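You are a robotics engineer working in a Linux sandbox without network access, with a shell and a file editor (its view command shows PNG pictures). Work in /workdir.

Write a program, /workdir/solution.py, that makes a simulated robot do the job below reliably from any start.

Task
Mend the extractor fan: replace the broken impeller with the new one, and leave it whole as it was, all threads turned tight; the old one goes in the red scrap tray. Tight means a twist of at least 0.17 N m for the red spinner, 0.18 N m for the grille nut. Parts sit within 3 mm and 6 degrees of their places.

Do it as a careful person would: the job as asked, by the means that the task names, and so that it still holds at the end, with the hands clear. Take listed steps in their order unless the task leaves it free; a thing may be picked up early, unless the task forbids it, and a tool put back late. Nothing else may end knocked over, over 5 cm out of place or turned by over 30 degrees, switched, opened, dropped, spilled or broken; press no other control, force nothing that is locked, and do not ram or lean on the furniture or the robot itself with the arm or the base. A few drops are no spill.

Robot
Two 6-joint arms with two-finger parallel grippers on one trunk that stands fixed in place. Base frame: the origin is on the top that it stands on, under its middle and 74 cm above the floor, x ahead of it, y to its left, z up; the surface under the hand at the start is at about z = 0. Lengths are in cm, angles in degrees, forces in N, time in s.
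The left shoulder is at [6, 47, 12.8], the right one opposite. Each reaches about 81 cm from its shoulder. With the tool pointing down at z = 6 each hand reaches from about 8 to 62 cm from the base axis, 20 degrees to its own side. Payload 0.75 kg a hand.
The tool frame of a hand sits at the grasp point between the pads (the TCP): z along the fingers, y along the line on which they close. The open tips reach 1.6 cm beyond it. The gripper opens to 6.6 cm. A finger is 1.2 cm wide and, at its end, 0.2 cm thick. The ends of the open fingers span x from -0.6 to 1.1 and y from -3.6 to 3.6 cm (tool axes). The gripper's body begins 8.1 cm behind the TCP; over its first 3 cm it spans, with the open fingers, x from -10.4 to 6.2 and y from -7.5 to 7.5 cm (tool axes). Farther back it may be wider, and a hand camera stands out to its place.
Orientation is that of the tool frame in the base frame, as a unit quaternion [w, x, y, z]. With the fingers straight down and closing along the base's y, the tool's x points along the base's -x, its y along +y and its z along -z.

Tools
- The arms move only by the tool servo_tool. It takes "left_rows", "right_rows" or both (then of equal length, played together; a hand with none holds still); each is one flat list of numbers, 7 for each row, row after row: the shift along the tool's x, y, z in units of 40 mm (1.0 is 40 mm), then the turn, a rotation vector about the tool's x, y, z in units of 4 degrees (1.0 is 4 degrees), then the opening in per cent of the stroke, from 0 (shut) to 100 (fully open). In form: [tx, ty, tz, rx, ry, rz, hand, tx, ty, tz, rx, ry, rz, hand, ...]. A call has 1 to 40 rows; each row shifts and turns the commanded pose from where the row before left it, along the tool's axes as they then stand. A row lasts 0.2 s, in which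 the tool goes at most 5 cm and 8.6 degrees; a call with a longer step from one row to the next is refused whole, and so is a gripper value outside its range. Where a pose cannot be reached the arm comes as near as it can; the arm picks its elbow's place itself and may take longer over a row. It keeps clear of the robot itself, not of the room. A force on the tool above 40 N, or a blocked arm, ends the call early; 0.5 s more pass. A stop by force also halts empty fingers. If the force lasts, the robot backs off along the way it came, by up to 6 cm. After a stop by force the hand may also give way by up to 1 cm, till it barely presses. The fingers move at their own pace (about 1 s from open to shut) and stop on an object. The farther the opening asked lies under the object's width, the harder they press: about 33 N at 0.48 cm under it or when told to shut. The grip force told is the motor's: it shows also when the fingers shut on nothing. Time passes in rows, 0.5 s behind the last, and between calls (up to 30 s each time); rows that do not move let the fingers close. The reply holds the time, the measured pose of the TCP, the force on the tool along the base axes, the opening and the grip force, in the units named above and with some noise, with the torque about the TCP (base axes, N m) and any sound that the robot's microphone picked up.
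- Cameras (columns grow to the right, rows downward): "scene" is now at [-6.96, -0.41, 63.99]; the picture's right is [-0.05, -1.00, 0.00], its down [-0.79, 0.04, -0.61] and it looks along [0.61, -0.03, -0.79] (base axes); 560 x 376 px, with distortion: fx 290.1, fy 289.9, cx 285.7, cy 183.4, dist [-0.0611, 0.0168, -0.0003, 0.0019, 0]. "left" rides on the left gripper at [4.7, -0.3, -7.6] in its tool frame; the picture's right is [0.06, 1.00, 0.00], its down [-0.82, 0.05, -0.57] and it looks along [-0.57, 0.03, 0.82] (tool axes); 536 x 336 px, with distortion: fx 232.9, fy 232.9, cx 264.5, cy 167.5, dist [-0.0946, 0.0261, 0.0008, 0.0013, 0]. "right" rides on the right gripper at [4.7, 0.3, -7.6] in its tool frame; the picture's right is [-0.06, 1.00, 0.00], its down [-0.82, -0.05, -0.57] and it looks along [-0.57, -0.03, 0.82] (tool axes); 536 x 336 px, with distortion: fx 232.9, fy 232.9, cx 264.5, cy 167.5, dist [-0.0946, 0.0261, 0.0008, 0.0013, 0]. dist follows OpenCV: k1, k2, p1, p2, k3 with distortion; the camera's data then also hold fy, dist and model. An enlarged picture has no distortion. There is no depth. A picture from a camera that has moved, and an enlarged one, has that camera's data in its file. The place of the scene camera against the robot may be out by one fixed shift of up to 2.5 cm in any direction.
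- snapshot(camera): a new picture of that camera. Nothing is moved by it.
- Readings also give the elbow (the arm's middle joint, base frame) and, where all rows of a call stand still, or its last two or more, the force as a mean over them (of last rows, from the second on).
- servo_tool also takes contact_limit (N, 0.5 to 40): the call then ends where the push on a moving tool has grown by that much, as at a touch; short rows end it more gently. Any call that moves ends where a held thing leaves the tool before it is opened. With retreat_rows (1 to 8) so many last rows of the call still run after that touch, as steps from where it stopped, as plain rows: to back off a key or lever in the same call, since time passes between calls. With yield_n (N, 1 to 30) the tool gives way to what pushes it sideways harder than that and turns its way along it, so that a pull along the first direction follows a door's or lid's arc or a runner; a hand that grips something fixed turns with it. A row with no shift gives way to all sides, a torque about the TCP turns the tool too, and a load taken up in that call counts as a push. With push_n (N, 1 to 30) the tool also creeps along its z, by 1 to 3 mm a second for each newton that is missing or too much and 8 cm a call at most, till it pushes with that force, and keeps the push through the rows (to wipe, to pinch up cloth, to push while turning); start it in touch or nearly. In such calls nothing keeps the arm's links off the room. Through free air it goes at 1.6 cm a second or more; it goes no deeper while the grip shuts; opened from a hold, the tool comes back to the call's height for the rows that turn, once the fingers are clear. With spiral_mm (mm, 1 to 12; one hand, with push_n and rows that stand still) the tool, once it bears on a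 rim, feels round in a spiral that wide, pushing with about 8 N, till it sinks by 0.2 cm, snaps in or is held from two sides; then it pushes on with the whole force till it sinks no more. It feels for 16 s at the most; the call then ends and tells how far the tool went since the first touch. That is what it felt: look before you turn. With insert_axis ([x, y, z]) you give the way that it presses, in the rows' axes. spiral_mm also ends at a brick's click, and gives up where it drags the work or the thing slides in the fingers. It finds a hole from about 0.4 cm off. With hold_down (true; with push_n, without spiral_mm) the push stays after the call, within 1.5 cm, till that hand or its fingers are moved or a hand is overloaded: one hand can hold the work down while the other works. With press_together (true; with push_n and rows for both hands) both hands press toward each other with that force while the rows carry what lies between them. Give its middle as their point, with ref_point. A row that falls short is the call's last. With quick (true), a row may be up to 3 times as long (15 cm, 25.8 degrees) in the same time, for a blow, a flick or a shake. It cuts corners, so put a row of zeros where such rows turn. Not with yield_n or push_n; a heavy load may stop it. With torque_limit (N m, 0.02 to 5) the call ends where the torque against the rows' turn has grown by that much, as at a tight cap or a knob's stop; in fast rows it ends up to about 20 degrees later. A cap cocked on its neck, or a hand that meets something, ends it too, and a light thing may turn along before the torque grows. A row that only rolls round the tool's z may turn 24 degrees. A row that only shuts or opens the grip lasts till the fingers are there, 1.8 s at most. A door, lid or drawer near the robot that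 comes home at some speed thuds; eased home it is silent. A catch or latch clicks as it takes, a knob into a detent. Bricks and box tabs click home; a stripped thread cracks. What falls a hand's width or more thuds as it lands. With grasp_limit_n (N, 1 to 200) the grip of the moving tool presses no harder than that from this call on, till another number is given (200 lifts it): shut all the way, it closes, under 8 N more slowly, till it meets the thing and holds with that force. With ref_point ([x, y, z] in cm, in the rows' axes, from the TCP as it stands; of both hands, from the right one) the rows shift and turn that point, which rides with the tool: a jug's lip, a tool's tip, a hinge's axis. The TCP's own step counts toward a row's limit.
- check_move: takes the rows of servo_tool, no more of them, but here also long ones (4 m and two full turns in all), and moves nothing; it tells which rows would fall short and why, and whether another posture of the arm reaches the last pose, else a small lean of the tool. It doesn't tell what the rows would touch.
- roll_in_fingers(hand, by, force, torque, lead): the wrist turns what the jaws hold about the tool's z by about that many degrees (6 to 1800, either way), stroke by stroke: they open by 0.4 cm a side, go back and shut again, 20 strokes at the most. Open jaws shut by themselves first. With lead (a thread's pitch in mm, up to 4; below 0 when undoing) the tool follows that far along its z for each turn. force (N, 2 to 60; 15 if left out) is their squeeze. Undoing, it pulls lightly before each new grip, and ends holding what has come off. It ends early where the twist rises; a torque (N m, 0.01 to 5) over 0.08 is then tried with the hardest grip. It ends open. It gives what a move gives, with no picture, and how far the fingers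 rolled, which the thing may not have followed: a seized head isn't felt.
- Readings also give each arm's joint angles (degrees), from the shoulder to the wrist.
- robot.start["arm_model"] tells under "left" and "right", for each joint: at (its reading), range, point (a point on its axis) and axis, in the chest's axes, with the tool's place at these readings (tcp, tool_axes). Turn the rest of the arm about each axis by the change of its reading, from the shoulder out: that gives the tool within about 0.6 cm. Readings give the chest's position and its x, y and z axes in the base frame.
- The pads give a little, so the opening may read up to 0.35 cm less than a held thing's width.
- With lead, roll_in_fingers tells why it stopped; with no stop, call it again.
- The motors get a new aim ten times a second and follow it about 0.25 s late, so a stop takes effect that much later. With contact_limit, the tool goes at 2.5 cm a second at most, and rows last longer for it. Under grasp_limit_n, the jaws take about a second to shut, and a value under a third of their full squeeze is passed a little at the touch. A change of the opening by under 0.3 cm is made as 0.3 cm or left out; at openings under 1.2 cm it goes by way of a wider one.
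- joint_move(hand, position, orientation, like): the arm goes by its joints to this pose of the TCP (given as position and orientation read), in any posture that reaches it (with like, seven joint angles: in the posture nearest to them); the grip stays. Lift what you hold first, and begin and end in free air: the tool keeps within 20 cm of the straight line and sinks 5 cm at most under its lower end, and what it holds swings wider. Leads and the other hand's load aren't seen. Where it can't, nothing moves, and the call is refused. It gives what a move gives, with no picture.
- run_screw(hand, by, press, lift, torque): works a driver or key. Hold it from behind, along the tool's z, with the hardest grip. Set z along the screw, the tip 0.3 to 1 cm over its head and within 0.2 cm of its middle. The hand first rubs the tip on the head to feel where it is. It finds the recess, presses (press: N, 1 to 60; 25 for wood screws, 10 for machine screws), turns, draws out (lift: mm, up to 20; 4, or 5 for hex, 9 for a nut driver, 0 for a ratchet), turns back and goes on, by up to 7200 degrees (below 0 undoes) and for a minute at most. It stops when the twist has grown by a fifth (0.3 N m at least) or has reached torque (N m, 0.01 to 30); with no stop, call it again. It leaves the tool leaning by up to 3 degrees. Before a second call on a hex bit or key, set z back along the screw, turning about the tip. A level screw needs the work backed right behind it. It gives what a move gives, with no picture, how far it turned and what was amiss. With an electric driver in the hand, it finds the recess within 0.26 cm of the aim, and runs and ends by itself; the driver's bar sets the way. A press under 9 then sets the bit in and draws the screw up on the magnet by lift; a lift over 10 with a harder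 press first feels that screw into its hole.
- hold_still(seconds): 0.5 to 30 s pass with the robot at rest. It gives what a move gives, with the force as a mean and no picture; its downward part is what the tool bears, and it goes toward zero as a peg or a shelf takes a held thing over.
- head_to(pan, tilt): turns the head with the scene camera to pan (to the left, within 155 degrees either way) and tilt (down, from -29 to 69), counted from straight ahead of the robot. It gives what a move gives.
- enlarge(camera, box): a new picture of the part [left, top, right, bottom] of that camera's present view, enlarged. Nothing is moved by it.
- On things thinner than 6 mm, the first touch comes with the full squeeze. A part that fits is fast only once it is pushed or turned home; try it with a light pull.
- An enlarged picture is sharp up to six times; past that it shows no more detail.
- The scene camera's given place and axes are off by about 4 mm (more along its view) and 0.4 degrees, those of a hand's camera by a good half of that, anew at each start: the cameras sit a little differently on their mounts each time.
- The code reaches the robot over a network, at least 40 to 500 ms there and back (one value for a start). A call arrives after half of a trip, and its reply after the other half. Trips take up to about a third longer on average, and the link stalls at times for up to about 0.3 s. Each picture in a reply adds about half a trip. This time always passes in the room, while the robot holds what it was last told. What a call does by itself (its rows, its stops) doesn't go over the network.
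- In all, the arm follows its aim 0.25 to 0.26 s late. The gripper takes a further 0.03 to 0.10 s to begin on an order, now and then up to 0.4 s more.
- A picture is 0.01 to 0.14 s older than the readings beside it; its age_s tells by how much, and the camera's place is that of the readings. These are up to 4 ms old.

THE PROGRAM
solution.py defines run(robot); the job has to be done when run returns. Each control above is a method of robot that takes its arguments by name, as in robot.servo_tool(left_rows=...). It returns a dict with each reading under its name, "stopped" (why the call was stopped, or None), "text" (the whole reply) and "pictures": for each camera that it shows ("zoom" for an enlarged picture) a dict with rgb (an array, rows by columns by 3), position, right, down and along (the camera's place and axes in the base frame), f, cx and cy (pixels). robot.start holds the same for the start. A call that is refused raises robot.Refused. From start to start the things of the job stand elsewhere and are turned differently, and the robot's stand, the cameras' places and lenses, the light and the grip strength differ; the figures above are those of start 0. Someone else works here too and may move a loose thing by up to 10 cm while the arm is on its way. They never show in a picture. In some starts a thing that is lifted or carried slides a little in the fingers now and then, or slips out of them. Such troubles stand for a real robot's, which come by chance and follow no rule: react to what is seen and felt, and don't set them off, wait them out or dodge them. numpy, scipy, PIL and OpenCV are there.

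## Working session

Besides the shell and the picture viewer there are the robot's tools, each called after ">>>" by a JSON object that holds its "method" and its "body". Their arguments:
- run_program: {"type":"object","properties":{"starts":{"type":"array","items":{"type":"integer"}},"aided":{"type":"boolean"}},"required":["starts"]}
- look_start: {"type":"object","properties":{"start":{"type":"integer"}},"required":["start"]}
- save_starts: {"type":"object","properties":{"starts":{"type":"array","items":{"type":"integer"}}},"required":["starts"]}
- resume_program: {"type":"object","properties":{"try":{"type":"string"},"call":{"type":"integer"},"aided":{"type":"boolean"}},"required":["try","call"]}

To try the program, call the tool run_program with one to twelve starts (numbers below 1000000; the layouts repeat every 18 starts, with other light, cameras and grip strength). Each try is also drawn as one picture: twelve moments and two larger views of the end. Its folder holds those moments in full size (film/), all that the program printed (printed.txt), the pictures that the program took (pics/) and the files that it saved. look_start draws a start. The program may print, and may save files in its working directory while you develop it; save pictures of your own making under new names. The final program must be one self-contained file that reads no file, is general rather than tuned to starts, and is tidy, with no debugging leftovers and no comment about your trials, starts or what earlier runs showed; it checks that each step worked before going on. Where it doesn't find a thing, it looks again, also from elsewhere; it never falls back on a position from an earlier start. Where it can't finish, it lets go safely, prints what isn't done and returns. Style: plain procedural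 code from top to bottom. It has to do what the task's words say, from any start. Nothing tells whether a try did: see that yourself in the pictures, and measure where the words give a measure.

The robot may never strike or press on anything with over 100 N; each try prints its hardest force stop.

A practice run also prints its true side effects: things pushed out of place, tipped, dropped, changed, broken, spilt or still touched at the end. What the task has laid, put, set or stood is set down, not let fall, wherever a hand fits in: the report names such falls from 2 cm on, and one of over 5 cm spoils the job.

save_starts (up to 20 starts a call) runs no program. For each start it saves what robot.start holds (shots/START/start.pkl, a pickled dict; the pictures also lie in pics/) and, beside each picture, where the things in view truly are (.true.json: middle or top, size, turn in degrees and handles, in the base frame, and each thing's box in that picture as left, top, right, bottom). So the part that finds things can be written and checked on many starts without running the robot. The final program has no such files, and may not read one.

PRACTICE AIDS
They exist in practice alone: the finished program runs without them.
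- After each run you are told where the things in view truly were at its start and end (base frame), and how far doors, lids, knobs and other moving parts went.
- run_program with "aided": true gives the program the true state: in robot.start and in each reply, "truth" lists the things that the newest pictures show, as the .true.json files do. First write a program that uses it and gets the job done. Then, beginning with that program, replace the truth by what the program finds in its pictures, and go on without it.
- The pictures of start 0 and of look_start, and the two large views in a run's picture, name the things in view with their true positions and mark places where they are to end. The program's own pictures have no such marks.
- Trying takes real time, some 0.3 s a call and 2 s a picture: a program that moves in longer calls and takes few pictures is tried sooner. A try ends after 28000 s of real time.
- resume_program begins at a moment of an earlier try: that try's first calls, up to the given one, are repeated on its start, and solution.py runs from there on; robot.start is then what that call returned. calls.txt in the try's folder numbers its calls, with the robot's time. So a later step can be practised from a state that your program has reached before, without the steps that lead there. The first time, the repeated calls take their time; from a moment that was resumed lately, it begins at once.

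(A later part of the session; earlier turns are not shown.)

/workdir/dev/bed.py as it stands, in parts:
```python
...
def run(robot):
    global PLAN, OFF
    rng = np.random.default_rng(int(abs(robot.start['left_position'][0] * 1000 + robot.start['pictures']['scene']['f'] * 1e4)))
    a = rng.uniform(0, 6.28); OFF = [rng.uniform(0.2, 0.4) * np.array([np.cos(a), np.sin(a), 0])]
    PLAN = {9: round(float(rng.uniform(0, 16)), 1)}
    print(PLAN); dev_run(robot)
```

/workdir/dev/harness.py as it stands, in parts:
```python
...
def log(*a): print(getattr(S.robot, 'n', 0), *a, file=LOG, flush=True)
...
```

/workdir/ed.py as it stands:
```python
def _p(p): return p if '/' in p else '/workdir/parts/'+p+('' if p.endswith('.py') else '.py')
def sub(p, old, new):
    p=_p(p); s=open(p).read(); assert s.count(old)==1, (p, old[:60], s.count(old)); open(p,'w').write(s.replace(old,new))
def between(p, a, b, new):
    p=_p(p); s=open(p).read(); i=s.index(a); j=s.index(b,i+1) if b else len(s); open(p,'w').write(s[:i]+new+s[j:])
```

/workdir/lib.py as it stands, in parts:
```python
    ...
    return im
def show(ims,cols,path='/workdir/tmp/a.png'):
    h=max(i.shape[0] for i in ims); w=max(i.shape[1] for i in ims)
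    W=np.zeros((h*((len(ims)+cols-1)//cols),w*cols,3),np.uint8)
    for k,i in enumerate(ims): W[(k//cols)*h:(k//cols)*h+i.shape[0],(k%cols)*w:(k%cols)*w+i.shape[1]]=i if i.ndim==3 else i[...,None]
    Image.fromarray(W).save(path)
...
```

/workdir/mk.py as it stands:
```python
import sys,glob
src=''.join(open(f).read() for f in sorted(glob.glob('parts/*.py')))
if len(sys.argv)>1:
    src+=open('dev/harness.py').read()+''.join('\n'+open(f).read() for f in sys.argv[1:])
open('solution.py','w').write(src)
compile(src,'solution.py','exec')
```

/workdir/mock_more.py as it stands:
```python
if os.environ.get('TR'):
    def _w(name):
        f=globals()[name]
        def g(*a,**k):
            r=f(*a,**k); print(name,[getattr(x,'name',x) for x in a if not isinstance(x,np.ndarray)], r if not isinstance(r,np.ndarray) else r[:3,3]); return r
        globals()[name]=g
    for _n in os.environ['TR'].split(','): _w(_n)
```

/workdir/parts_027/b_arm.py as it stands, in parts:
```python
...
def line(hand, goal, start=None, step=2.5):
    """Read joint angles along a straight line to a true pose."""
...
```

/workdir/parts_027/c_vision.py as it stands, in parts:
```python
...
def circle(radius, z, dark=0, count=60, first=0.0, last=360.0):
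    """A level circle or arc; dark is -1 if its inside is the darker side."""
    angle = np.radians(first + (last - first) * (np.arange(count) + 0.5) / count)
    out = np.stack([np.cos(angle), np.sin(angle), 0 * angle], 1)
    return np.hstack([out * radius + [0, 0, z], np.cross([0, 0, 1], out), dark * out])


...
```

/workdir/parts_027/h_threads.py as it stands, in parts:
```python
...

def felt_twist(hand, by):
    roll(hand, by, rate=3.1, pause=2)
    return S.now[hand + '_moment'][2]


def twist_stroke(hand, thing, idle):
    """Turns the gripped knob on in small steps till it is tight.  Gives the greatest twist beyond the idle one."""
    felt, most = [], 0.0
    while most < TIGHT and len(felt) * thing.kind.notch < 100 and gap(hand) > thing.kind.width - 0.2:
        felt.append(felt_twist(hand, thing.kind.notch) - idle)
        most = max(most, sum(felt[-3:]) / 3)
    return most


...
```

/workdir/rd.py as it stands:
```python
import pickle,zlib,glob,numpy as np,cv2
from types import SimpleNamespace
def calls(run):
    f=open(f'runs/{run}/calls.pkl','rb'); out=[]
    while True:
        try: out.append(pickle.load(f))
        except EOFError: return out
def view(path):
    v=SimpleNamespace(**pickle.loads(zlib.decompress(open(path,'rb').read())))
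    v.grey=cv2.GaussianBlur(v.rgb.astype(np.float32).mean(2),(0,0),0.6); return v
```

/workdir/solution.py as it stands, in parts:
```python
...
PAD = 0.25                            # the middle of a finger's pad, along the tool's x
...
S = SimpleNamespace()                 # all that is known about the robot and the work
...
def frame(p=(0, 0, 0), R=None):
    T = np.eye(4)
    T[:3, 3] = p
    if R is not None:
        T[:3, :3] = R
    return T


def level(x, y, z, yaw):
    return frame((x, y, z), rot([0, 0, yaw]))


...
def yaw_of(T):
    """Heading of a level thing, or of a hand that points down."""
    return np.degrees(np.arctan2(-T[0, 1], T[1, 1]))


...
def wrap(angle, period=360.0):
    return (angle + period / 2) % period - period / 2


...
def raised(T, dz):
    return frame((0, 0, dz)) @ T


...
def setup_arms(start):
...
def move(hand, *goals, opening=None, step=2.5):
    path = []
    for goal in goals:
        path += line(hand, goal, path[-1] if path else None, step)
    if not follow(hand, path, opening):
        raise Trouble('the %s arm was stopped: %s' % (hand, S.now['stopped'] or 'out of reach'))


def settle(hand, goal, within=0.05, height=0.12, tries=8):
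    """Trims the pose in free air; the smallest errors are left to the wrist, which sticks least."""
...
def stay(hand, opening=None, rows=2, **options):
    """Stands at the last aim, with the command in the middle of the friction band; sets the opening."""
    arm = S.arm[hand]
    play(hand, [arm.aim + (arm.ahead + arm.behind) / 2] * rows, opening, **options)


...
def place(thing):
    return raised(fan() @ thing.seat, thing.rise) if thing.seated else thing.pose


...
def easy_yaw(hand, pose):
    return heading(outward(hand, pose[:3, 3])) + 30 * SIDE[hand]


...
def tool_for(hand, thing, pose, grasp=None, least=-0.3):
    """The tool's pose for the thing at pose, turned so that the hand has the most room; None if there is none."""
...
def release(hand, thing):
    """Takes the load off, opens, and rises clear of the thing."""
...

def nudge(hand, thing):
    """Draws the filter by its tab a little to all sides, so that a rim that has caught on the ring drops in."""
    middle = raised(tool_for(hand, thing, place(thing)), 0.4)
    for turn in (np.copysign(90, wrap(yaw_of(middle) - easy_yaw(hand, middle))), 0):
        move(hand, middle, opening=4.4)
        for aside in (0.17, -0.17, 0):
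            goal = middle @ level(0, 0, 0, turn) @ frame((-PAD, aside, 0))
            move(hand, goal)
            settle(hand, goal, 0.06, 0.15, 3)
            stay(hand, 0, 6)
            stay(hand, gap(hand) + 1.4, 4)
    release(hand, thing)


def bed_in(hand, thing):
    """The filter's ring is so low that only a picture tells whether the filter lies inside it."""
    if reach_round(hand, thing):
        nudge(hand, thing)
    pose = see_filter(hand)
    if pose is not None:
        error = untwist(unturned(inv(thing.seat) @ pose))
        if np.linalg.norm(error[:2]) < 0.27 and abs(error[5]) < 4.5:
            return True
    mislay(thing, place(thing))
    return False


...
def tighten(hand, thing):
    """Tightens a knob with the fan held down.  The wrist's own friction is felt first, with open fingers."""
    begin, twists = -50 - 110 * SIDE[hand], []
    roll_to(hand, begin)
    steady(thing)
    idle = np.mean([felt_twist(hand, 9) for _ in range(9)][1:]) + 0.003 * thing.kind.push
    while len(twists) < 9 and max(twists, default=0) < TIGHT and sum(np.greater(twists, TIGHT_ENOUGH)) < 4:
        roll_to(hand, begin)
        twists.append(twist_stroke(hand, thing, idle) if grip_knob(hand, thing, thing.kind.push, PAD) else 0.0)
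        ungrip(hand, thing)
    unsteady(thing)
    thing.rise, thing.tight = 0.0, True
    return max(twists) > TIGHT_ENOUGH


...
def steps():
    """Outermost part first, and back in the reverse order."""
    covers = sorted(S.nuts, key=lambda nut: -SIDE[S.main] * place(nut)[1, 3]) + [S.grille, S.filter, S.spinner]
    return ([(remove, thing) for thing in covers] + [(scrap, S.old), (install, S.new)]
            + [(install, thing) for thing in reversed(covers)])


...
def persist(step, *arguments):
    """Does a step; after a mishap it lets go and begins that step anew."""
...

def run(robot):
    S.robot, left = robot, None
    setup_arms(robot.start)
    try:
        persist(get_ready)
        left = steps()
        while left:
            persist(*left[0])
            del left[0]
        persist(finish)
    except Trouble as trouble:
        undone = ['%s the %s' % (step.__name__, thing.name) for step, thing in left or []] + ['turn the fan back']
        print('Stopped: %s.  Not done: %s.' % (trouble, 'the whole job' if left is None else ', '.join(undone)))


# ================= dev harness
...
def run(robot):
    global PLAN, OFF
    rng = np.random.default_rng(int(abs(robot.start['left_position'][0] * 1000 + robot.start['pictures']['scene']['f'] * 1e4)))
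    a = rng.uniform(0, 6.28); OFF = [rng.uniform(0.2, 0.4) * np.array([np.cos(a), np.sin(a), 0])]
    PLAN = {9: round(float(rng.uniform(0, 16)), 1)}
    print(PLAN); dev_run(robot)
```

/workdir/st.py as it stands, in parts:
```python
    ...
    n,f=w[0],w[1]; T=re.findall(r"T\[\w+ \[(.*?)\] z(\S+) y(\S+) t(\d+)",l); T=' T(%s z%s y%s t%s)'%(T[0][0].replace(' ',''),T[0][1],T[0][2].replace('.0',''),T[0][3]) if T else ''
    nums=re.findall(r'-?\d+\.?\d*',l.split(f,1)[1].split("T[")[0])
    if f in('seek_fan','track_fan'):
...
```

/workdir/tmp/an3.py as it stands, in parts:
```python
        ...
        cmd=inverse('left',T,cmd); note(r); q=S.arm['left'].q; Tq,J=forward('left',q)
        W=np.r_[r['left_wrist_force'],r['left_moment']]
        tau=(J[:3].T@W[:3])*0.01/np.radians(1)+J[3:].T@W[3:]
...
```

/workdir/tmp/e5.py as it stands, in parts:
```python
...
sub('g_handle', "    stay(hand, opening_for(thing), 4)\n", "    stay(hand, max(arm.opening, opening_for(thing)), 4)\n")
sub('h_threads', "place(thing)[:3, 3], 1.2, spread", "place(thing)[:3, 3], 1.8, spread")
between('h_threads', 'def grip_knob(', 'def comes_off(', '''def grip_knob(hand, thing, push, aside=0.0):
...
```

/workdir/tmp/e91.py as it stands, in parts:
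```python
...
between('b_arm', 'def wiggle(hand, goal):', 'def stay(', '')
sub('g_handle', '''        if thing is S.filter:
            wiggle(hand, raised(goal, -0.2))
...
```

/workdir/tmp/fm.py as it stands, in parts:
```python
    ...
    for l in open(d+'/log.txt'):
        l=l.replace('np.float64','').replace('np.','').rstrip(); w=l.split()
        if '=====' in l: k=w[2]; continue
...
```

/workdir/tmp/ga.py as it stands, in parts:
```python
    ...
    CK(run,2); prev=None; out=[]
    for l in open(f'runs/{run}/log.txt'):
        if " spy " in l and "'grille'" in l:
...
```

```bash
cd /workdir && cat > tmp/e92.py <<'E'
from ed import *
between('g_handle', 'def nudge(hand, thing):', 'def bed_in(', '''def nudge(hand, thing):
    """Draws the filter by its tab a little to all sides, so that a rim that has caught on the ring drops in."""
    middle = raised(tool_for(hand, thing, place(thing)), 0.4)
    across = np.copysign(90, wrap(yaw_of(middle) - easy_yaw(hand, middle)))
    for turn, aside in [(0, 0)] + [(turn, aside) for turn in (across, 0) for aside in (0.17, -0.17, 0)]:
        goal = middle @ level(0, 0, 0, turn) @ frame((-PAD, aside, 0))
        move(hand, goal)
        settle(hand, goal, 0.06, 0.15, 3)
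        stay(hand, 0, 6)
        stay(hand, 4.4, 4)
    release(hand, thing)


''')
sub('h_threads', 'while len(twists) < 9 and', 'while len(twists) < 12 and')
sub('h_threads', '''    thing.rise, thing.tight = 0.0, True
''', '''    thing.rise, thing.tight = 0.0, True
    print('The %s has been turned on with %.2f N m.' % (thing.name, max(twists)))
''')
between('z_main', 'def run(robot):', None, '''def run(robot):
    S.robot = robot
    setup_arms(robot.start)
    undone = ['the whole job']
    try:
        persist(get_ready)
        plan = steps()
        undone = ['%s the %s' % (step.__name__, thing.name) for step, thing in plan] + ['turn the fan back']
        for step in plan + [(finish,)]:
            persist(*step)
            del undone[0]
        print('The fan is mended.')
    except Trouble as trouble:
        print('Stopped: %s.  Not done: %s.' % (trouble, ', '.join(undone)))
''')
E
python3 -c "import sys; sys.path.insert(0,'.'); exec(open('tmp/e92.py').read())" && awk 'length>120{print FILENAME": "FNR": "length}' parts/*.py; OMP_NUM_THREADS=1 timeout 560 python3 mock.py 0 3 9 14 | sed 's/held=0.[0-9]([^)]*)//' | cut -c1-200 | grep -v "has been turned"; python3 mk.py; tail -50 solution.py; wc solution.py; grep -n "open(\|import \|print(" solution.py
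```

```text
0 ok calls 751 t 1691 pole=3.8 hands=3.7 j5=49.9 body=3.2 
3 ok calls 750 t 1697 j5=46.3 pole=4.7 hands=3.7 body=0.8 
9 ok calls 714 t 1620 pole=3.9 hands=3.6 j5=41.1 body=3.2 
14 ok calls 714 t 1616 pole=3.1 hands=3.6 j5=41.3 body=0.8 
    return ([(remove, thing) for thing in covers] + [(scrap, S.old), (install, S.new)]
            + [(install, thing) for thing in reversed(covers)])


def let_go():
    """Puts down what a hand still holds, and takes both hands away."""
    for hand in HANDS:
        try:
            thing = S.arm[hand].held
            if thing is None:
                stay(hand, gap(hand) + 1.4, 4)
            else:
                park(hand, thing)
            rest(hand)
        except (Trouble, S.robot.Refused) as trouble:
            print('The %s hand could not get clear: %s' % (hand, trouble))


def persist(step, *arguments):
    """Does a step; after a mishap it lets go and begins that step anew."""
    for last in (False, False, True):
        try:
            return step(*arguments)
        except (Trouble, S.robot.Refused, np.linalg.LinAlgError, cv2.error) as trouble:
            print('Mishap: %s' % trouble)
            let_go()
            if last or any(S.arm[hand].held for hand in HANDS):
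                raise Trouble(trouble)


def finish():
    turn_fan(S.home, 0.3, 2)
    for hand in HANDS:
        rest(hand)


def run(robot):
    S.robot = robot
    setup_arms(robot.start)
    undone = ['the whole job']
    try:
        persist(get_ready)
        plan = steps()
        undone = ['%s the %s' % (step.__name__, thing.name) for step, thing in plan] + ['turn the fan back']
        for step in plan + [(finish,)]:
            persist(*step)
            del undone[0]
        print('The fan is mended.')
    except Trouble as trouble:
        print('Stopped: %s.  Not done: %s.' % (trouble, ', '.join(undone)))
 1861 10548 79427 solution.py
2:from types import SimpleNamespace
4:import cv2
5:import numpy as np
6:from scipy.spatial.transform import Rotation
1692:    print('The %s has been turned on with %.2f N m.' % (thing.name, max(twists)))
1827:            print('The %s hand could not get clear: %s' % (hand, trouble))
1836:            print('Mishap: %s' % trouble)
1859:        print('The fan is mended.')
1861:        print('Stopped: %s.  Not done: %s.' % (trouble, ', '.join(undone)))
```

```bash
cd /workdir && rm -rf parts_028 && cp -r parts parts_028 && cp solution.py tmp/solution_028.py
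```

```text
(no output)
```

>>> {"method": "run_program", "body": {"starts": [212,213,214,215,216,217,218,219,220,221,222,223]}}

```text
start 212: the program ran to its end; ended at 1979 s after 1229 calls; force stops 0; side effects: none; picture: runs/028_start212/film.png
truly, at the start (base frame, cm): extractor fan housing middle [22.5, 0.6, 5.8], turned -74.0 degrees; new impeller middle [21.5, -15.0, 2.0], turned -90.0 degrees; dust filter middle [22.5, 0.6, 8.2], turned -74.0 degrees; fan grille middle [22.5, 0.6, 9.2], turned -74.0 degrees; grille nut middle [20.7, 6.7, 10.3], turned -74.0 degrees; grille nut middle [24.3, -5.5, 10.3], turned -74.0 degrees; red scrap tray top [32.0, -26.0, 1.1], turned -90.0 degrees; red scrap tray middle [32.0, -26.0, 1.8], turned -90.0 degrees; grey work board middle [26.1, 1.1, 0.8], turned -90.0 degrees; leaflet middle [52.5, 12.5, 13.3], turned -90.0 degrees
truly, at the end (base frame, cm): extractor fan housing middle [22.4, 0.6, 5.8], turned -74.0 degrees; dust filter middle [22.5, 0.6, 8.2], turned -73.0 degrees; fan grille middle [22.3, 0.7, 9.2], turned -74.0 degrees; grille nut middle [20.6, 6.8, 10.3], turned -175.0 degrees; grille nut middle [24.2, -5.5, 10.3], turned -174.0 degrees; broken impeller middle [31.7, -26.0, 2.4], turned 62.0 degrees; red scrap tray top [31.9, -26.0, 1.1], turned -90.0 degrees; red scrap tray middle [31.9, -26.0, 1.8], turned -90.0 degrees; orange t-shirt middle [33.3, 53.4, 3.8], its own corners (two of the hem, then the upper outer ends) [[27.3, 52.9, 0.5], [31.7, 53.2, 0.5], [36.5, 43.3, 0.5], [28.8, 60.9, 0.7]], the middle of its top edge [42.1, 52.3, 0.5], 21% lying open; white laundry tray middle [33.0, 52.5, 2.3], turned -90.0 degrees; leaflet middle [52.5, 12.5,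 13.3], turned -90.0 degrees; grey work board middle [26.0, 1.0, 0.8], turned -90.0 degrees; purple towel middle [54.9, 48.8, 2.2], its own corners [[57.3, 59.2, 0.3], [50.3, 45.5, 0.3], [52.7, 34.6, 0.3], [63.5, 57.3, 0.3]], 23% lying open
The spinner has been turned on with 0.29 N m.
The grille nut has been turned on with 0.31 N m.
The grille nut has been turned on with 0.31 N m.
The fan is mended.

start 213: the program ran to its end; ended at 2078 s after 1296 calls; force stops 0; side effects: none; picture: runs/028_start213/film.png
truly, at the start (base frame, cm): extractor fan housing middle [22.2, 6.4, 5.8], turned -110.0 degrees; new impeller middle [22.5, -13.4, 2.0], turned -89.0 degrees; dust filter middle [22.2, 6.4, 8.2], turned -110.0 degrees; fan grille middle [22.2, 6.4, 9.2], turned -110.0 degrees; grille nut middle [24.4, 12.4, 10.3], turned -110.0 degrees; grille nut middle [19.9, 0.4, 10.3], turned -110.0 degrees; red scrap tray top [33.1, -24.2, 1.1], turned -89.0 degrees; leaflet middle [52.5, 12.5, 13.3], turned -90.0 degrees; grey work board middle [26.8, 2.7, 0.8], turned -89.0 degrees; red scrap tray middle [33.1, -24.2, 1.8], turned -89.0 degrees; orange t-shirt middle [33.3, 53.4, 3.8], its own corners (two of the hem, then the upper outer ends) [[27.4, 52.8, 0.5], [31.7, 53.2, 0.5], [36.5, 43.3, 0.5], [28.8, 60.9, 0.7]], the middle of its top edge [42.1, 52.3, 0.5], 21% lying open; white laundry tray middle [33.0, 52.5, 2.3], turned -90.0 degrees
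truly, at the end (base frame, cm): extractor fan housing middle [22.3, 6.7, 5.8], turned -110.0 degrees; dust filter middle [22.3, 6.8, 8.2], turned -110.0 degrees; fan grille middle [22.2, 6.7, 9.2], turned -110.0 degrees; grille nut middle [24.5, 12.7, 10.3], turned 116.0 degrees; grille nut middle [20.1, 0.7, 10.3], turned 169.0 degrees; broken impeller middle [33.1, -24.2, 2.4], turned 53.0 degrees; red scrap tray top [32.9, -24.2, 1.1], turned -89.0 degrees; red scrap tray middle [32.9, -24.2, 1.8], turned -89.0 degrees; orange t-shirt middle [33.3, 53.4, 3.8], its own corners (two of the hem, then the upper outer ends) [[27.4, 52.8, 0.5], [31.7, 53.2, 0.5], [36.5, 43.3, 0.5], [28.8, 60.9, 0.7]], the middle of its top edge [42.1, 52.3, 0.5], 21% lying open; white laundry tray middle [33.0, 52.5, 2.3], turned -90.0 degrees; grey work board middle [26.7, 2.7, 0.8], turned -89.0 degrees; leaflet middle [52.5, 12.5, 13.3], turned -90.0 degrees; purple towel middle [54.9, 48.8, 2.2], its own corners [[57.3, 59.2, 0.3], [50.3, 45.5, 0.3], [52.7, 34.6, 0.3], [63.5, 57.3, 0.3]], 23% lying open
The spinner has been turned on with 0.31 N m.
The grille nut has been turned on with 0.30 N m.
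The grille nut has been turned on with 0.30 N m.
The fan is mended.

start 214: the program ran to its end; ended at 1981 s after 1272 calls; force stops 0; side effects: none; picture: runs/028_start214/film.png
truly, at the start (base frame, cm): extractor fan housing middle [30.1, 17.7, 5.8], turned -103.0 degrees; new impeller middle [20.3, -7.7, 2.0], turned -140.0 degrees; dust filter middle [30.1, 17.7, 8.2], turned -103.0 degrees; fan grille middle [30.1, 17.7, 9.2], turned -103.0 degrees; grille nut middle [31.6, 23.9, 10.3], turned -103.0 degrees; grille nut middle [28.6, 11.5, 10.3], turned -103.0 degrees; red scrap tray top [33.5, -23.8, 1.1], turned -90.0 degrees; orange t-shirt middle [33.3, 53.4, 3.8], its own corners (two of the hem, then the upper outer ends) [[27.3, 52.9, 0.5], [31.7, 53.2, 0.5], [36.5, 43.3, 0.5], [28.8, 60.9, 0.7]], the middle of its top edge [42.1, 52.3, 0.5], 21% lying open; white laundry tray middle [33.0, 52.5, 2.3], turned -90.0 degrees; leaflet middle [52.5, 12.5, 13.3], turned -90.0 degrees; purple towel middle [54.9, 48.8, 2.2], its own corners [[57.3, 59.2, 0.3], [50.3, 45.5, 0.3], [52.7, 34.6, 0.3], [63.5, 57.3, 0.3]], 23% lying open; red scrap tray middle [33.5, -23.8, 1.8], turned -90.0 degrees
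truly, at the end (base frame, cm): extractor fan housing middle [30.2, 17.8, 5.8], turned -104.0 degrees; dust filter middle [30.1, 17.8, 8.2], turned -102.0 degrees; fan grille middle [30.3, 17.9, 9.2], turned -103.0 degrees; grille nut middle [31.8, 24.0, 10.3], turned -178.0 degrees; grille nut middle [28.7, 11.6, 10.3], turned 172.0 degrees; broken impeller middle [34.3, -23.4, 2.4], turned 72.0 degrees; red scrap tray top [33.5, -23.8, 1.1], turned -90.0 degrees; red scrap tray middle [33.5, -23.8, 1.8], turned -90.0 degrees; orange t-shirt middle [33.3, 53.4, 3.8], its own corners (two of the hem, then the upper outer ends) [[27.3, 52.9, 0.5], [31.7, 53.2, 0.5], [36.5, 43.3, 0.5], [28.8, 60.9, 0.7]], the middle of its top edge [42.1, 52.3, 0.5], 21% lying open; white laundry tray middle [33.0, 52.5, 2.3], turned -90.0 degrees; grey work board middle [27.4, 3.2, 0.8], turned -90.0 degrees; leaflet middle [52.5, 12.5, 13.3], turned -90.0 degrees; purple towel middle [54.9, 48.8, 2.2], its own corners [[57.3, 59.2, 0.3], [50.3, 45.5, 0.3], [52.7, 34.6, 0.3], [63.5, 57.3, 0.3]], 23% lying open
The spinner has been turned on with 0.33 N m.
The grille nut has been turned on with 0.31 N m.
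The grille nut has been turned on with 0.29 N m.
The fan is mended.

start 215: the program ran to its end; ended at 2233 s after 1315 calls; force stops 0; side effects: none; picture: runs/028_start215/film.png
truly, at the start (base frame, cm): extractor fan housing middle [29.1, 11.6, 5.8], turned -72.0 degrees; new impeller middle [27.7, -6.6, 2.0], turned 79.0 degrees; dust filter middle [29.1, 11.6, 8.2], turned -72.0 degrees; fan grille middle [29.1, 11.6, 9.2], turned -72.0 degrees; grille nut middle [27.1, 17.7, 10.3], turned -72.0 degrees; grille nut middle [31.1, 5.6, 10.3], turned -72.0 degrees; red scrap tray top [30.6, -24.5, 1.1], turned -92.0 degrees; grey work board middle [25.6, 2.7, 0.8], turned -92.0 degrees; leaflet middle [52.5, 12.5, 13.3], turned -90.0 degrees; red scrap tray middle [30.6, -24.5, 1.8], turned -92.0 degrees; orange t-shirt middle [33.3, 53.4, 3.8], its own corners (two of the hem, then the upper outer ends) [[27.4, 52.8, 0.5], [31.7, 53.2, 0.5], [36.5, 43.3, 0.5], [28.8, 60.9, 0.7]], the middle of its top edge [42.1, 52.3, 0.5], 21% lying open; white laundry tray middle [33.0, 52.5, 2.3], turned -90.0 degrees; purple towel middle [54.9, 48.8, 2.2], its own corners [[57.3, 59.2, 0.3], [50.3, 45.5, 0.3], [52.7, 34.6, 0.3], [63.5, 57.3, 0.3]], 23% lying open
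truly, at the end (base frame, cm): extractor fan housing middle [29.2, 11.5, 5.8], turned -72.0 degrees; dust filter middle [29.1, 11.5, 8.2], turned -71.0 degrees; fan grille middle [29.0, 11.5, 9.2], turned -72.0 degrees; grille nut middle [27.2, 17.5, 10.3], turned -143.0 degrees; grille nut middle [31.2, 5.4, 10.3], turned -146.0 degrees; broken impeller middle [30.9, -24.0, 2.4], turned 51.0 degrees; red scrap tray top [30.4, -24.5, 1.1], turned -92.0 degrees; red scrap tray middle [30.4, -24.5, 1.8], turned -92.0 degrees; orange t-shirt middle [33.3, 53.4, 3.8], its own corners (two of the hem, then the upper outer ends) [[27.4, 52.8, 0.5], [31.7, 53.2, 0.5], [36.5, 43.3, 0.5], [28.8, 60.9, 0.7]], the middle of its top edge [42.1, 52.3, 0.5], 21% lying open; white laundry tray middle [33.0, 52.5, 2.3], turned -90.0 degrees; grey work board middle [25.5, 2.7, 0.8], turned -92.0 degrees; leaflet middle [52.5, 12.5, 13.3], turned -90.0 degrees; purple towel middle [54.9, 48.8, 2.2], its own corners [[57.3, 59.2, 0.3], [50.3, 45.5, 0.3], [52.7, 34.6, 0.3], [63.5, 57.3, 0.3]], 23% lying open
The spinner has been turned on with 0.32 N m.
The grille nut has been turned on with 0.32 N m.
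The grille nut has been turned on with 0.31 N m.
The fan is mended.

start 216: the program ran to its end; ended at 2311 s after 1367 calls; force stops 0; side effects: none; picture: runs/028_start216/film.png
truly, at the start (base frame, cm): extractor fan housing middle [35.6, 2.5, 5.8], turned -100.0 degrees; new impeller middle [28.0, -17.9, 2.0], turned -90.0 degrees; dust filter middle [35.6, 2.5, 8.2], turned -100.0 degrees; fan grille middle [35.6, 2.5, 9.2], turned -100.0 degrees; grille nut middle [36.7, 8.8, 10.3], turned -100.0 degrees; grille nut middle [34.5, -3.8, 10.3], turned -100.0 degrees; red scrap tray top [38.5, -28.8, 1.1], turned -90.0 degrees; grey work board middle [32.5, -1.8, 0.8], turned -90.0 degrees; red scrap tray middle [38.5, -28.8, 1.8], turned -90.0 degrees; leaflet middle [57.5, 7.5, 13.3], turned -90.0 degrees; orange t-shirt middle [38.3, 48.4, 3.8], its own corners (two of the hem, then the upper outer ends) [[32.4, 47.8, 0.5], [36.7, 48.2, 0.5], [41.5, 38.3, 0.5], [33.8, 55.9, 0.7]], the middle of its top edge [47.1, 47.3, 0.5], 21% lying open; white laundry tray middle [38.0, 47.5, 2.3], turned -90.0 degrees
truly, at the end (base frame, cm): extractor fan housing middle [35.8, 2.4, 5.8], turned -100.0 degrees; dust filter middle [35.8, 2.3, 8.2], turned -98.0 degrees; fan grille middle [35.7, 2.5, 9.2], turned -100.0 degrees; grille nut middle [36.9, 8.7, 10.3], turned 148.0 degrees; grille nut middle [34.8, -3.9, 10.3], turned -162.0 degrees; broken impeller middle [38.3, -28.2, 2.4], turned 41.0 degrees; red scrap tray top [38.3, -28.8, 1.1], turned -90.0 degrees; red scrap tray middle [38.3, -28.8, 1.8], turned -90.0 degrees; orange t-shirt middle [38.3, 48.4, 3.8], its own corners (two of the hem, then the upper outer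 ends) [[32.4, 47.8, 0.5], [36.7, 48.2, 0.5], [41.5, 38.3, 0.5], [33.8, 55.9, 0.7]], the middle of its top edge [47.1, 47.3, 0.5], 21% lying open; white laundry tray middle [38.0, 47.5, 2.3], turned -90.0 degrees; grey work board middle [32.3, -1.8, 0.8], turned -90.0 degrees; purple towel middle [59.9, 43.8, 2.2], its own corners [[62.3, 54.2, 0.3], [55.3, 40.5, 0.3], [57.7, 29.6, 0.3], [68.5, 52.3, 0.3]], 23% lying open; leaflet middle [57.5, 7.5, 13.3], turned -90.0 degrees
The spinner has been turned on with 0.31 N m.
The grille nut has been turned on with 0.29 N m.
The grille nut has been turned on with 0.29 N m.
The fan is mended.

start 217: the program ran to its end; ended at 1990 s after 1318 calls; force stops 0; side effects: none; picture: runs/028_start217/film.png
truly, at the start (base frame, cm): extractor fan housing middle [31.0, 0.3, 5.8], turned -75.0 degrees; new impeller middle [22.1, -14.7, 2.0], turned -91.0 degrees; dust filter middle [31.0, 0.3, 8.2], turned -75.0 degrees; fan grille middle [31.0, 0.3, 9.2], turned -75.0 degrees; grille nut middle [29.4, 6.4, 10.3], turned -75.0 degrees; grille nut middle [32.7, -5.9, 10.3], turned -75.0 degrees; red scrap tray top [32.5, -25.8, 1.1], turned -91.0 degrees; leaflet middle [52.5, 12.5, 13.3], turned -90.0 degrees; red scrap tray middle [32.5, -25.8, 1.8], turned -91.0 degrees; grey work board middle [26.8, 1.3, 0.8], turned -91.0 degrees
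truly, at the end (base frame, cm): extractor fan housing middle [31.2, 0.0, 5.8], turned -74.0 degrees; dust filter middle [31.1, 0.0, 8.2], turned -74.0 degrees; fan grille middle [31.1, 0.1, 9.2], turned -74.0 degrees; grille nut middle [29.5, 6.2, 10.3], turned -155.0 degrees; grille nut middle [32.9, -6.1, 10.3], turned -151.0 degrees; broken impeller middle [32.6, -25.2, 2.4], turned 57.0 degrees; red scrap tray top [32.4, -25.7, 1.1], turned -91.0 degrees; red scrap tray middle [32.4, -25.7, 1.8], turned -91.0 degrees; orange t-shirt middle [33.3, 53.4, 3.8], its own corners (two of the hem, then the upper outer ends) [[27.4, 52.8, 0.5], [31.7, 53.2, 0.5], [36.5, 43.3, 0.5], [28.8, 60.9, 0.7]], the middle of its top edge [42.1, 52.3, 0.5], 21% lying open; white laundry tray middle [33.0, 52.5, 2.3], turned -90.0 degrees; grey work board middle [26.7, 1.3, 0.8], turned -91.0 degrees; leaflet middle [52.5, 12.5, 13.3], turned -90.0 degrees; purple towel middle [54.9, 48.8, 2.2], its own corners [[57.3, 59.2, 0.3], [50.3, 45.5, 0.3], [52.7, 34.6, 0.3], [63.5, 57.3, 0.3]], 23% lying open
The spinner has been turned on with 0.31 N m.
The grille nut has been turned on with 0.29 N m.
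The grille nut has been turned on with 0.31 N m.
The fan is mended.

start 218: the program ran to its end; ended at 2112 s after 1305 calls; force stops 0; side effects: none; picture: runs/028_start218/film.png
truly, at the start (base frame, cm): extractor fan housing middle [33.9, 12.1, 5.8], turned -123.0 degrees; new impeller middle [34.8, -11.7, 2.0], turned 126.0 degrees; dust filter middle [33.9, 12.1, 8.2], turned -123.0 degrees; fan grille middle [33.9, 12.1, 9.2], turned -123.0 degrees; grille nut middle [37.4, 17.5, 10.3], turned -123.0 degrees; grille nut middle [30.5, 6.8, 10.3], turned -123.0 degrees; red scrap tray top [35.2, -30.3, 1.1], turned -92.0 degrees; grey work board middle [30.4, -3.1, 0.8], turned -92.0 degrees; leaflet middle [57.4, 7.1, 13.3], turned -90.0 degrees; red scrap tray middle [35.2, -30.3, 1.8], turned -92.0 degrees; orange t-shirt middle [38.3, 48.4, 3.8], its own corners (two of the hem, then the upper outer ends) [[32.3, 47.9, 0.5], [36.7, 48.2, 0.5], [41.5, 38.3, 0.5], [33.8, 55.9, 0.7]], the middle of its top edge [47.1, 47.3, 0.5], 21% lying open; white laundry tray middle [38.0, 47.5, 2.3], turned -90.0 degrees
truly, at the end (base frame, cm): extractor fan housing middle [34.2, 12.4, 5.8], turned -122.0 degrees; dust filter middle [34.1, 12.3, 8.2], turned -122.0 degrees; fan grille middle [34.3, 12.4, 9.2], turned -122.0 degrees; grille nut middle [37.6, 17.8, 10.3], turned 143.0 degrees; grille nut middle [30.8, 7.0, 10.3], turned 147.0 degrees; broken impeller middle [34.1, -30.0, 2.4], turned 52.0 degrees; red scrap tray top [35.2, -30.3, 1.1], turned -92.0 degrees; red scrap tray middle [35.2, -30.3, 1.8], turned -92.0 degrees; orange t-shirt middle [38.3, 48.4, 3.8], its own corners (two of the hem, then the upper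 outer ends) [[32.3, 47.9, 0.5], [36.7, 48.2, 0.5], [41.5, 38.3, 0.5], [33.8, 55.9, 0.7]], the middle of its top edge [47.1, 47.3, 0.5], 21% lying open; white laundry tray middle [38.0, 47.5, 2.3], turned -90.0 degrees; grey work board middle [30.3, -3.0, 0.8], turned -92.0 degrees
The spinner has been turned on with 0.32 N m.
The grille nut has been turned on with 0.31 N m.
The grille nut has been turned on with 0.32 N m.
The fan is mended.

start 219: the program ran to its end; ended at 2192 s after 1300 calls; force stops 0; side effects: none; picture: runs/028_start219/film.png
truly, at the start (base frame, cm): extractor fan housing middle [27.8, 15.5, 5.8], turned -52.0 degrees; new impeller middle [25.0, -12.3, 2.0], turned -87.0 degrees; dust filter middle [27.8, 15.5, 8.2], turned -52.0 degrees; fan grille middle [27.8, 15.5, 9.2], turned -52.0 degrees; grille nut middle [23.8, 20.5, 10.3], turned -52.0 degrees; grille nut middle [31.8, 10.5, 10.3], turned -52.0 degrees; red scrap tray top [30.8, -27.4, 1.1], turned -91.0 degrees; grey work board middle [25.2, -0.3, 0.8], turned -91.0 degrees; leaflet middle [52.5, 12.5, 13.3], turned -90.0 degrees; red scrap tray middle [30.8, -27.4, 1.8], turned -91.0 degrees; orange t-shirt middle [33.3, 53.4, 3.8], its own corners (two of the hem, then the upper outer ends) [[27.4, 52.8, 0.5], [31.7, 53.2, 0.5], [36.5, 43.3, 0.5], [28.8, 60.9, 0.7]], the middle of its top edge [42.1, 52.3, 0.5], 21% lying open; white laundry tray middle [33.0, 52.5, 2.3], turned -90.0 degrees; purple towel middle [54.9, 48.8, 2.2], its own corners [[57.3, 59.2, 0.3], [50.3, 45.5, 0.3], [52.7, 34.6, 0.3], [63.5, 57.3, 0.3]], 23% lying open
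truly, at the end (base frame, cm): extractor fan housing middle [27.9, 15.3, 5.8], turned -53.0 degrees; dust filter middle [27.9, 15.3, 8.2], turned -53.0 degrees; fan grille middle [27.8, 15.4, 9.2], turned -53.0 degrees; grille nut middle [24.0, 20.4, 10.3], turned -82.0 degrees; grille nut middle [31.8, 10.2, 10.3], turned -157.0 degrees; broken impeller middle [31.3, -27.1, 2.4], turned 77.0 degrees; red scrap tray top [30.8, -27.4, 1.1], turned -91.0 degrees; red scrap tray middle [30.8, -27.4, 1.8], turned -91.0 degrees; orange t-shirt middle [33.3, 53.4, 3.8], its own corners (two of the hem, then the upper outer ends) [[27.4, 52.8, 0.5], [31.7, 53.2, 0.5], [36.5, 43.3, 0.5], [28.8, 60.9, 0.7]], the middle of its top edge [42.1, 52.3, 0.5], 21% lying open; white laundry tray middle [33.0, 52.5, 2.3], turned -90.0 degrees; leaflet middle [52.5, 12.5, 13.3], turned -90.0 degrees; grey work board middle [25.1, -0.3, 0.8], turned -91.0 degrees; purple towel middle [54.9, 48.8, 2.2], its own corners [[57.3, 59.2, 0.3], [50.3, 45.5, 0.3], [52.7, 34.6, 0.3], [63.5, 57.3, 0.3]], 23% lying open
The spinner has been turned on with 0.31 N m.
The grille nut has been turned on with 0.29 N m.
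The grille nut has been turned on with 0.29 N m.
The fan is mended.

start 220: the program ran to its end; ended at 2137 s after 1263 calls; force stops 0; side effects: none; picture: runs/028_start220/film.png
truly, at the start (base frame, cm): extractor fan housing middle [35.6, 6.5, 5.8], turned -131.0 degrees; new impeller middle [33.4, -15.5, 2.0], turned 99.0 degrees; dust filter middle [35.6, 6.5, 8.2], turned -131.0 degrees; fan grille middle [35.6, 6.5, 9.2], turned -131.0 degrees; grille nut middle [39.7, 11.3, 10.3], turned -131.0 degrees; grille nut middle [31.4, 1.6, 10.3], turned -131.0 degrees; red scrap tray top [38.5, -28.8, 1.1], turned -90.0 degrees; grey work board middle [32.5, -1.8, 0.8], turned -90.0 degrees; leaflet middle [57.5, 7.5, 13.3], turned -90.0 degrees; red scrap tray middle [38.5, -28.8, 1.8], turned -90.0 degrees; orange t-shirt middle [38.3, 48.4, 3.8], its own corners (two of the hem, then the upper outer ends) [[32.4, 47.8, 0.5], [36.7, 48.2, 0.5], [41.5, 38.3, 0.5], [33.8, 55.9, 0.7]], the middle of its top edge [47.1, 47.3, 0.5], 21% lying open; white laundry tray middle [38.0, 47.5, 2.3], turned -90.0 degrees
truly, at the end (base frame, cm): extractor fan housing middle [35.8, 6.5, 5.8], turned -130.0 degrees; dust filter middle [35.7, 6.5, 8.2], turned -129.0 degrees; fan grille middle [35.7, 6.5, 9.2], turned -130.0 degrees; grille nut middle [39.9, 11.4, 10.3], turned 147.0 degrees; grille nut middle [31.7, 1.6, 10.3], turned 102.0 degrees; broken impeller middle [38.5, -28.8, 2.4], turned 46.0 degrees; red scrap tray top [38.4, -28.8, 1.1], turned -90.0 degrees; red scrap tray middle [38.4, -28.8, 1.8], turned -90.0 degrees; orange t-shirt middle [38.3, 48.4, 3.8], its own corners (two of the hem, then the upper outer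 ends) [[32.4, 47.8, 0.5], [36.7, 48.2, 0.5], [41.5, 38.3, 0.5], [33.8, 55.9, 0.7]], the middle of its top edge [47.1, 47.3, 0.5], 21% lying open; white laundry tray middle [38.0, 47.5, 2.3], turned -90.0 degrees; grey work board middle [32.4, -1.8, 0.8], turned -90.0 degrees; purple towel middle [59.9, 43.8, 2.2], its own corners [[62.3, 54.2, 0.3], [55.3, 40.5, 0.3], [57.7, 29.6, 0.3], [68.5, 52.3, 0.3]], 23% lying open
The spinner has been turned on with 0.32 N m.
The grille nut has been turned on with 0.30 N m.
The grille nut has been turned on with 0.30 N m.
The fan is mended.

start 221: the program ran to its end; ended at 2247 s after 1292 calls; force stops 0; side effects: none; picture: runs/028_start221/film.png
truly, at the start (base frame, cm): extractor fan housing middle [29.9, 16.2, 5.8], turned -84.0 degrees; new impeller middle [31.0, -6.2, 2.0], turned -148.0 degrees; dust filter middle [29.9, 16.2, 8.2], turned -84.0 degrees; fan grille middle [29.9, 16.2, 9.2], turned -84.0 degrees; grille nut middle [29.2, 22.6, 10.3], turned -84.0 degrees; grille nut middle [30.5, 9.8, 10.3], turned -84.0 degrees; red scrap tray top [33.5, -23.8, 1.1], turned -90.0 degrees; leaflet middle [52.5, 12.5, 13.3], turned -90.0 degrees; grey work board middle [27.5, 3.2, 0.8], turned -90.0 degrees; red scrap tray middle [33.5, -23.8, 1.8], turned -90.0 degrees; orange t-shirt middle [33.3, 53.4, 3.8], its own corners (two of the hem, then the upper outer ends) [[27.3, 52.9, 0.5], [31.7, 53.2, 0.5], [36.5, 43.3, 0.5], [28.8, 60.9, 0.7]], the middle of its top edge [42.1, 52.3, 0.5], 21% lying open; white laundry tray middle [33.0, 52.5, 2.3], turned -90.0 degrees
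truly, at the end (base frame, cm): extractor fan housing middle [30.0, 16.2, 5.8], turned -84.0 degrees; dust filter middle [30.0, 16.2, 8.2], turned -84.0 degrees; fan grille middle [29.9, 16.1, 9.2], turned -84.0 degrees; grille nut middle [29.3, 22.5, 10.3], turned -133.0 degrees; grille nut middle [30.7, 9.8, 10.3], turned -167.0 degrees; broken impeller middle [33.3, -23.3, 2.4], turned 48.0 degrees; red scrap tray top [33.4, -23.8, 1.1], turned -90.0 degrees; red scrap tray middle [33.4, -23.8, 1.8], turned -90.0 degrees; orange t-shirt middle [33.3, 53.4, 3.8], its own corners (two of the hem, then the upper outer ends) [[27.3, 52.9, 0.5], [31.7, 53.2, 0.5], [36.5, 43.3, 0.5], [28.8, 60.9, 0.7]], the middle of its top edge [42.1, 52.3, 0.5], 21% lying open; white laundry tray middle [33.0, 52.5, 2.3], turned -90.0 degrees; grey work board middle [27.4, 3.2, 0.8], turned -90.0 degrees; leaflet middle [52.5, 12.5, 13.3], turned -90.0 degrees; purple towel middle [54.9, 48.8, 2.2], its own corners [[57.3, 59.2, 0.3], [50.3, 45.5, 0.3], [52.7, 34.6, 0.3], [63.5, 57.3, 0.3]], 23% lying open
The spinner has been turned on with 0.29 N m.
The grille nut has been turned on with 0.30 N m.
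The grille nut has been turned on with 0.29 N m.
The fan is mended.

start 222: the program ran to its end; ended at 2031 s after 1345 calls; force stops 0; side effects: none; picture: runs/028_start222/film.png
truly, at the start (base frame, cm): extractor fan housing middle [29.4, 8.7, 5.8], turned -127.0 degrees; new impeller middle [33.4, -10.2, 2.0], turned -61.0 degrees; dust filter middle [29.4, 8.7, 8.2], turned -127.0 degrees; fan grille middle [29.4, 8.7, 9.2], turned -127.0 degrees; grille nut middle [33.3, 13.8, 10.3], turned -127.0 degrees; grille nut middle [25.5, 3.6, 10.3], turned -127.0 degrees; red scrap tray top [33.5, -23.8, 1.1], turned -90.0 degrees; red scrap tray middle [33.5, -23.8, 1.8], turned -90.0 degrees; leaflet middle [52.5, 12.5, 13.3], turned -90.0 degrees; grey work board middle [27.5, 3.2, 0.8], turned -90.0 degrees; orange t-shirt middle [33.3, 53.4, 3.8], its own corners (two of the hem, then the upper outer ends) [[27.4, 52.8, 0.5], [31.7, 53.2, 0.5], [36.5, 43.3, 0.5], [28.8, 60.9, 0.7]], the middle of its top edge [42.1, 52.3, 0.5], 21% lying open; white laundry tray middle [33.0, 52.5, 2.3], turned -90.0 degrees
truly, at the end (base frame, cm): extractor fan housing middle [29.6, 8.6, 5.8], turned -128.0 degrees; dust filter middle [29.6, 8.6, 8.2], turned -126.0 degrees; fan grille middle [29.6, 8.7, 9.2], turned -127.0 degrees; grille nut middle [33.5, 13.7, 10.3], turned 118.0 degrees; grille nut middle [25.7, 3.5, 10.3], turned 87.0 degrees; broken impeller middle [34.2, -23.5, 2.4], turned 59.0 degrees; red scrap tray top [33.4, -23.8, 1.1], turned -90.0 degrees; red scrap tray middle [33.4, -23.8, 1.8], turned -90.0 degrees; orange t-shirt middle [33.3, 53.4, 3.8], its own corners (two of the hem, then the upper outer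 ends) [[27.4, 52.8, 0.5], [31.7, 53.2, 0.5], [36.5, 43.3, 0.5], [28.8, 60.9, 0.7]], the middle of its top edge [42.1, 52.3, 0.5], 21% lying open; white laundry tray middle [33.0, 52.5, 2.3], turned -90.0 degrees; grey work board middle [27.4, 3.2, 0.8], turned -90.0 degrees; leaflet middle [52.5, 12.5, 13.3], turned -90.0 degrees; purple towel middle [54.9, 48.8, 2.2], its own corners [[57.3, 59.2, 0.3], [50.3, 45.5, 0.3], [52.7, 34.6, 0.3], [63.5, 57.3, 0.3]], 23% lying open
The spinner has been turned on with 0.29 N m.
The grille nut has been turned on with 0.32 N m.
The grille nut has been turned on with 0.30 N m.
The fan is mended.

start 223: the program ran to its end; ended at 2435 s after 1361 calls; force stops 0; side effects: none; picture: runs/028_start223/film.png
truly, at the start (base frame, cm): extractor fan housing middle [26.4, 9.6, 5.8], turned -116.0 degrees; new impeller middle [34.4, -10.3, 2.0], turned 156.0 degrees; dust filter middle [26.4, 9.6, 8.2], turned -116.0 degrees; fan grille middle [26.4, 9.6, 9.2], turned -116.0 degrees; grille nut middle [29.2, 15.4, 10.3], turned -116.0 degrees; grille nut middle [23.5, 3.9, 10.3], turned -116.0 degrees; red scrap tray top [33.5, -23.8, 1.1], turned -90.0 degrees; leaflet middle [52.5, 12.5, 13.3], turned -90.0 degrees; grey work board middle [27.5, 3.2, 0.8], turned -90.0 degrees; red scrap tray middle [33.5, -23.8, 1.8], turned -90.0 degrees; orange t-shirt middle [33.3, 53.4, 3.8], its own corners (two of the hem, then the upper outer ends) [[27.4, 52.8, 0.5], [31.7, 53.2, 0.5], [36.5, 43.3, 0.5], [28.8, 60.9, 0.7]], the middle of its top edge [42.1, 52.3, 0.5], 21% lying open; white laundry tray middle [33.0, 52.5, 2.3], turned -90.0 degrees
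truly, at the end (base frame, cm): extractor fan housing middle [26.2, 9.7, 5.8], turned -116.0 degrees; dust filter middle [26.2, 9.7, 8.2], turned -115.0 degrees; fan grille middle [26.3, 9.8, 9.2], turned -116.0 degrees; grille nut middle [29.0, 15.5, 10.3], turned 135.0 degrees; grille nut middle [23.4, 4.0, 10.3], turned -122.0 degrees; broken impeller middle [33.6, -23.7, 2.4], turned 47.0 degrees; red scrap tray top [33.4, -23.7, 1.1], turned -90.0 degrees; red scrap tray middle [33.4, -23.7, 1.8], turned -90.0 degrees; orange t-shirt middle [33.3, 53.4, 3.8], its own corners (two of the hem, then the upper outer ends) [[27.4, 52.8, 0.5], [31.7, 53.2, 0.5], [36.5, 43.3, 0.5], [28.8, 60.9, 0.7]], the middle of its top edge [42.1, 52.3, 0.5], 21% lying open; white laundry tray middle [33.0, 52.5, 2.3], turned -90.0 degrees; grey work board middle [27.3, 3.3, 0.8], turned -90.0 degrees; leaflet middle [52.5, 12.5, 13.3], turned -90.0 degrees; purple towel middle [54.9, 48.8, 2.2], its own corners [[57.3, 59.2, 0.3], [50.3, 45.5, 0.3], [52.7, 34.6, 0.3], [63.5, 57.3, 0.3]], 23% lying open
The spinner has been turned on with 0.31 N m.
The grille nut has been turned on with 0.29 N m.
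The grille nut has been turned on with 0.30 N m.
The fan is mended.
```

```bash
cd /workdir; ls runs/028_start212 runs/028_start212/pics | head -20; sed -n '700,703p' runs/028_start212/calls.txt | cut -c1-250; grep -l "left the tool" runs/028_*/calls.txt
cat > tmp/tq.py <<'E'
import sys; sys.path.insert(0,'.')
from lib import *
import os,re
import matplotlib; matplotlib.use('Agg'); import matplotlib.pyplot as plt
E
python3 tmp/tq.py
```

```text
runs/028_start212:
calls.txt
film
film.png
pics
printed.txt
solution.py

runs/028_start212/pics:
000_left.json
000_left.png
000_right.json
000_right.png
000_scene.json
000_scene.png
004_scene.json
004_scene.png
006_left.json
006_left.png
009_left.json
700 1145.1 s servo_tool
701 1146.2 s servo_tool
702 1148.0 s servo_tool
703 1149.8 s servo_toolTraceback (most recent call last):
  File "/workdir/tmp/tq.py", line 4, in <module>
    import matplotlib; matplotlib.use('Agg'); import matplotlib.pyplot as plt
    ^^^^^^^^^^^^^^^^^
ModuleNotFoundError: No module named 'matplotlib'
```

```bash
cd /workdir && cat > tmp/tq.py <<'E'
import sys; sys.path.insert(0,'.')
from lib import *
import os,re
out=[]
for run in sorted(os.path.basename(r) for r in glob.glob('runs/02[67]_*')):
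    c={n:r for n,_,_,r in calls(run)}
    L=[l.replace('np.float64','') for l in open(f'runs/{run}/log.txt')]
    k=-1; seg={}
    for l in L:
        w=l.split()
        if len(w)>2 and w[1]=='=====': k=int(w[2]); continue
        if k in (7,10,11) and len(w)>1 and w[0].isdigit(): seg.setdefault(k,[]).append((int(w[0]),w[1],l))
    for k,ls in seg.items():
        name='spinner' if k==7 else 'grille nut'
        def rel(n):
            t=c[n].get('truth') or []; p=np.array(c[n]['left_position'][:2])
            o=sorted([o for o in t if name in o['name'] and 'centre' in o],key=lambda o:np.linalg.norm(np.array(o['centre'][:2])-p)); h=[o for o in t if 'housing' in o['name'] and 'centre' in o]
            return -(o[0]['yaw']-h[0]['yaw']) if o and h else None
        mounts=[n for n,f,l in ls if f=='mount']; tw=[(n,l) for n,f,l in ls if f=='twist_stroke']; end=[n for n,f,l in ls if f=='tighten']
        if not tw or not end: continue
        idle=float(re.findall(r'-?\d+\.?\d*',tw[0][1].split('twist_stroke')[1])[1])
        ft=[n for n,f,l in ls if f=='felt_twist'][9:]
        pts=[(rel(n),c[n]['left_moment'][2]-idle) for n in ft if rel(n) is not None]
        if len(pts)<5: continue
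        a=np.degrees(np.unwrap(np.radians([p[0] for p in pts]))); T=np.array([p[1] for p in pts])
        fin=rel(end[-1]); 
        if fin is None: fin=pts[-1][0]
        a-=a[-1]+wrap(fin-a[-1])     # 0 = final angle
        out.append((run[-3:],k,wrap(rel(mounts[-1]) or 0),wrap(fin),a,T))
pickle.dump(out,open('tmp/tq.pkl','wb'))
for sel,W in (((7,),60),((10,11),240)):
    im=np.full((500,1000,3),255,np.uint8)
    def P(a,t): return int(950+a/W*900),int(450-t*1000)
    for t in np.arange(0,.45,.1): cv2.line(im,P(-W,t),P(5,t),(200,200,200)); cv2.putText(im,'%.1f'%t,(2,P(0,t)[1]),0,.4,(0,0,0))
    for a in np.arange(-W,1,W/6): cv2.line(im,P(a,0),P(a,.42),(200,200,200)); cv2.putText(im,'%d'%a,P(a,-.03),0,.4,(0,0,0))
    for i,o in enumerate(out):
        if o[1] in sel:
            col=tuple(int(x) for x in np.random.default_rng(i).integers(0,220,3))
            for a,t in zip(o[4],o[5]): cv2.circle(im,P(a,t),2,col,-1)
    cv2.imwrite('tmp/tq%d.png'%sel[0],im)
cv2.imwrite('tmp/a.png',np.vstack([cv2.imread('tmp/tq7.png'),cv2.imread('tmp/tq10.png')]))
print('spinner (mount, final)',[(o[0],int(o[2]),int(o[3])) for o in out if o[1]==7])
print('nut (mount, final)',sorted((int(o[2]),int(o[3])) for o in out if o[1]!=7))
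E
python3 tmp/tq.py
```

```text
spinner (mount, final) [('150', 140, 172), ('151', 142, 179), ('152', 107, 130), ('153', 128, 150), ('154', 149, 169), ('155', 135, 171), ('156', 142, 177), ('157', 144, 165), ('158', 134, 170), ('159', 128, 150), ('162', 142, 163), ('163', 132, 153), ('164', 142, 163), ('165', 151, 175), ('166', 139, 159), ('167', 109, 130), ('168', 138, 158), ('169', 142, 163), ('170', 141, 163), ('171', 130, 148), ('172', 151, 170), ('173', 140, 174), ('174', 146, 169), ('175', 124, 158)]
nut (mount, final) [(-94, 54), (-92, 64), (-91, 52), (-82, 48), (-82, 78), (-79, 86), (-77, 83), (-76, 35), (-76, 68), (-75, 70), (-75, 94), (-74, 76), (-74, 79), (-74, 80), (-74, 92), (-74, 130), (-73, 71), (-73, 140), (-72, 65), (-72, 78), (-72, 84), (-71, 84), (-71, 92), (-70, 124), (-69, 94), (-68, 82), (-68, 87), (-68, 137), (-67, 92), (-67, 94), (-66, 72), (-66, 89), (-66, 101), (-65, 80), (-65, 90), (-65, 93), (-60, 76), (-59, 89), (-59, 100), (-48, 67), (-44, 116), (-39, 120), (-39, 120), (-38, 107), (-37, 156), (-9, 136)]
```

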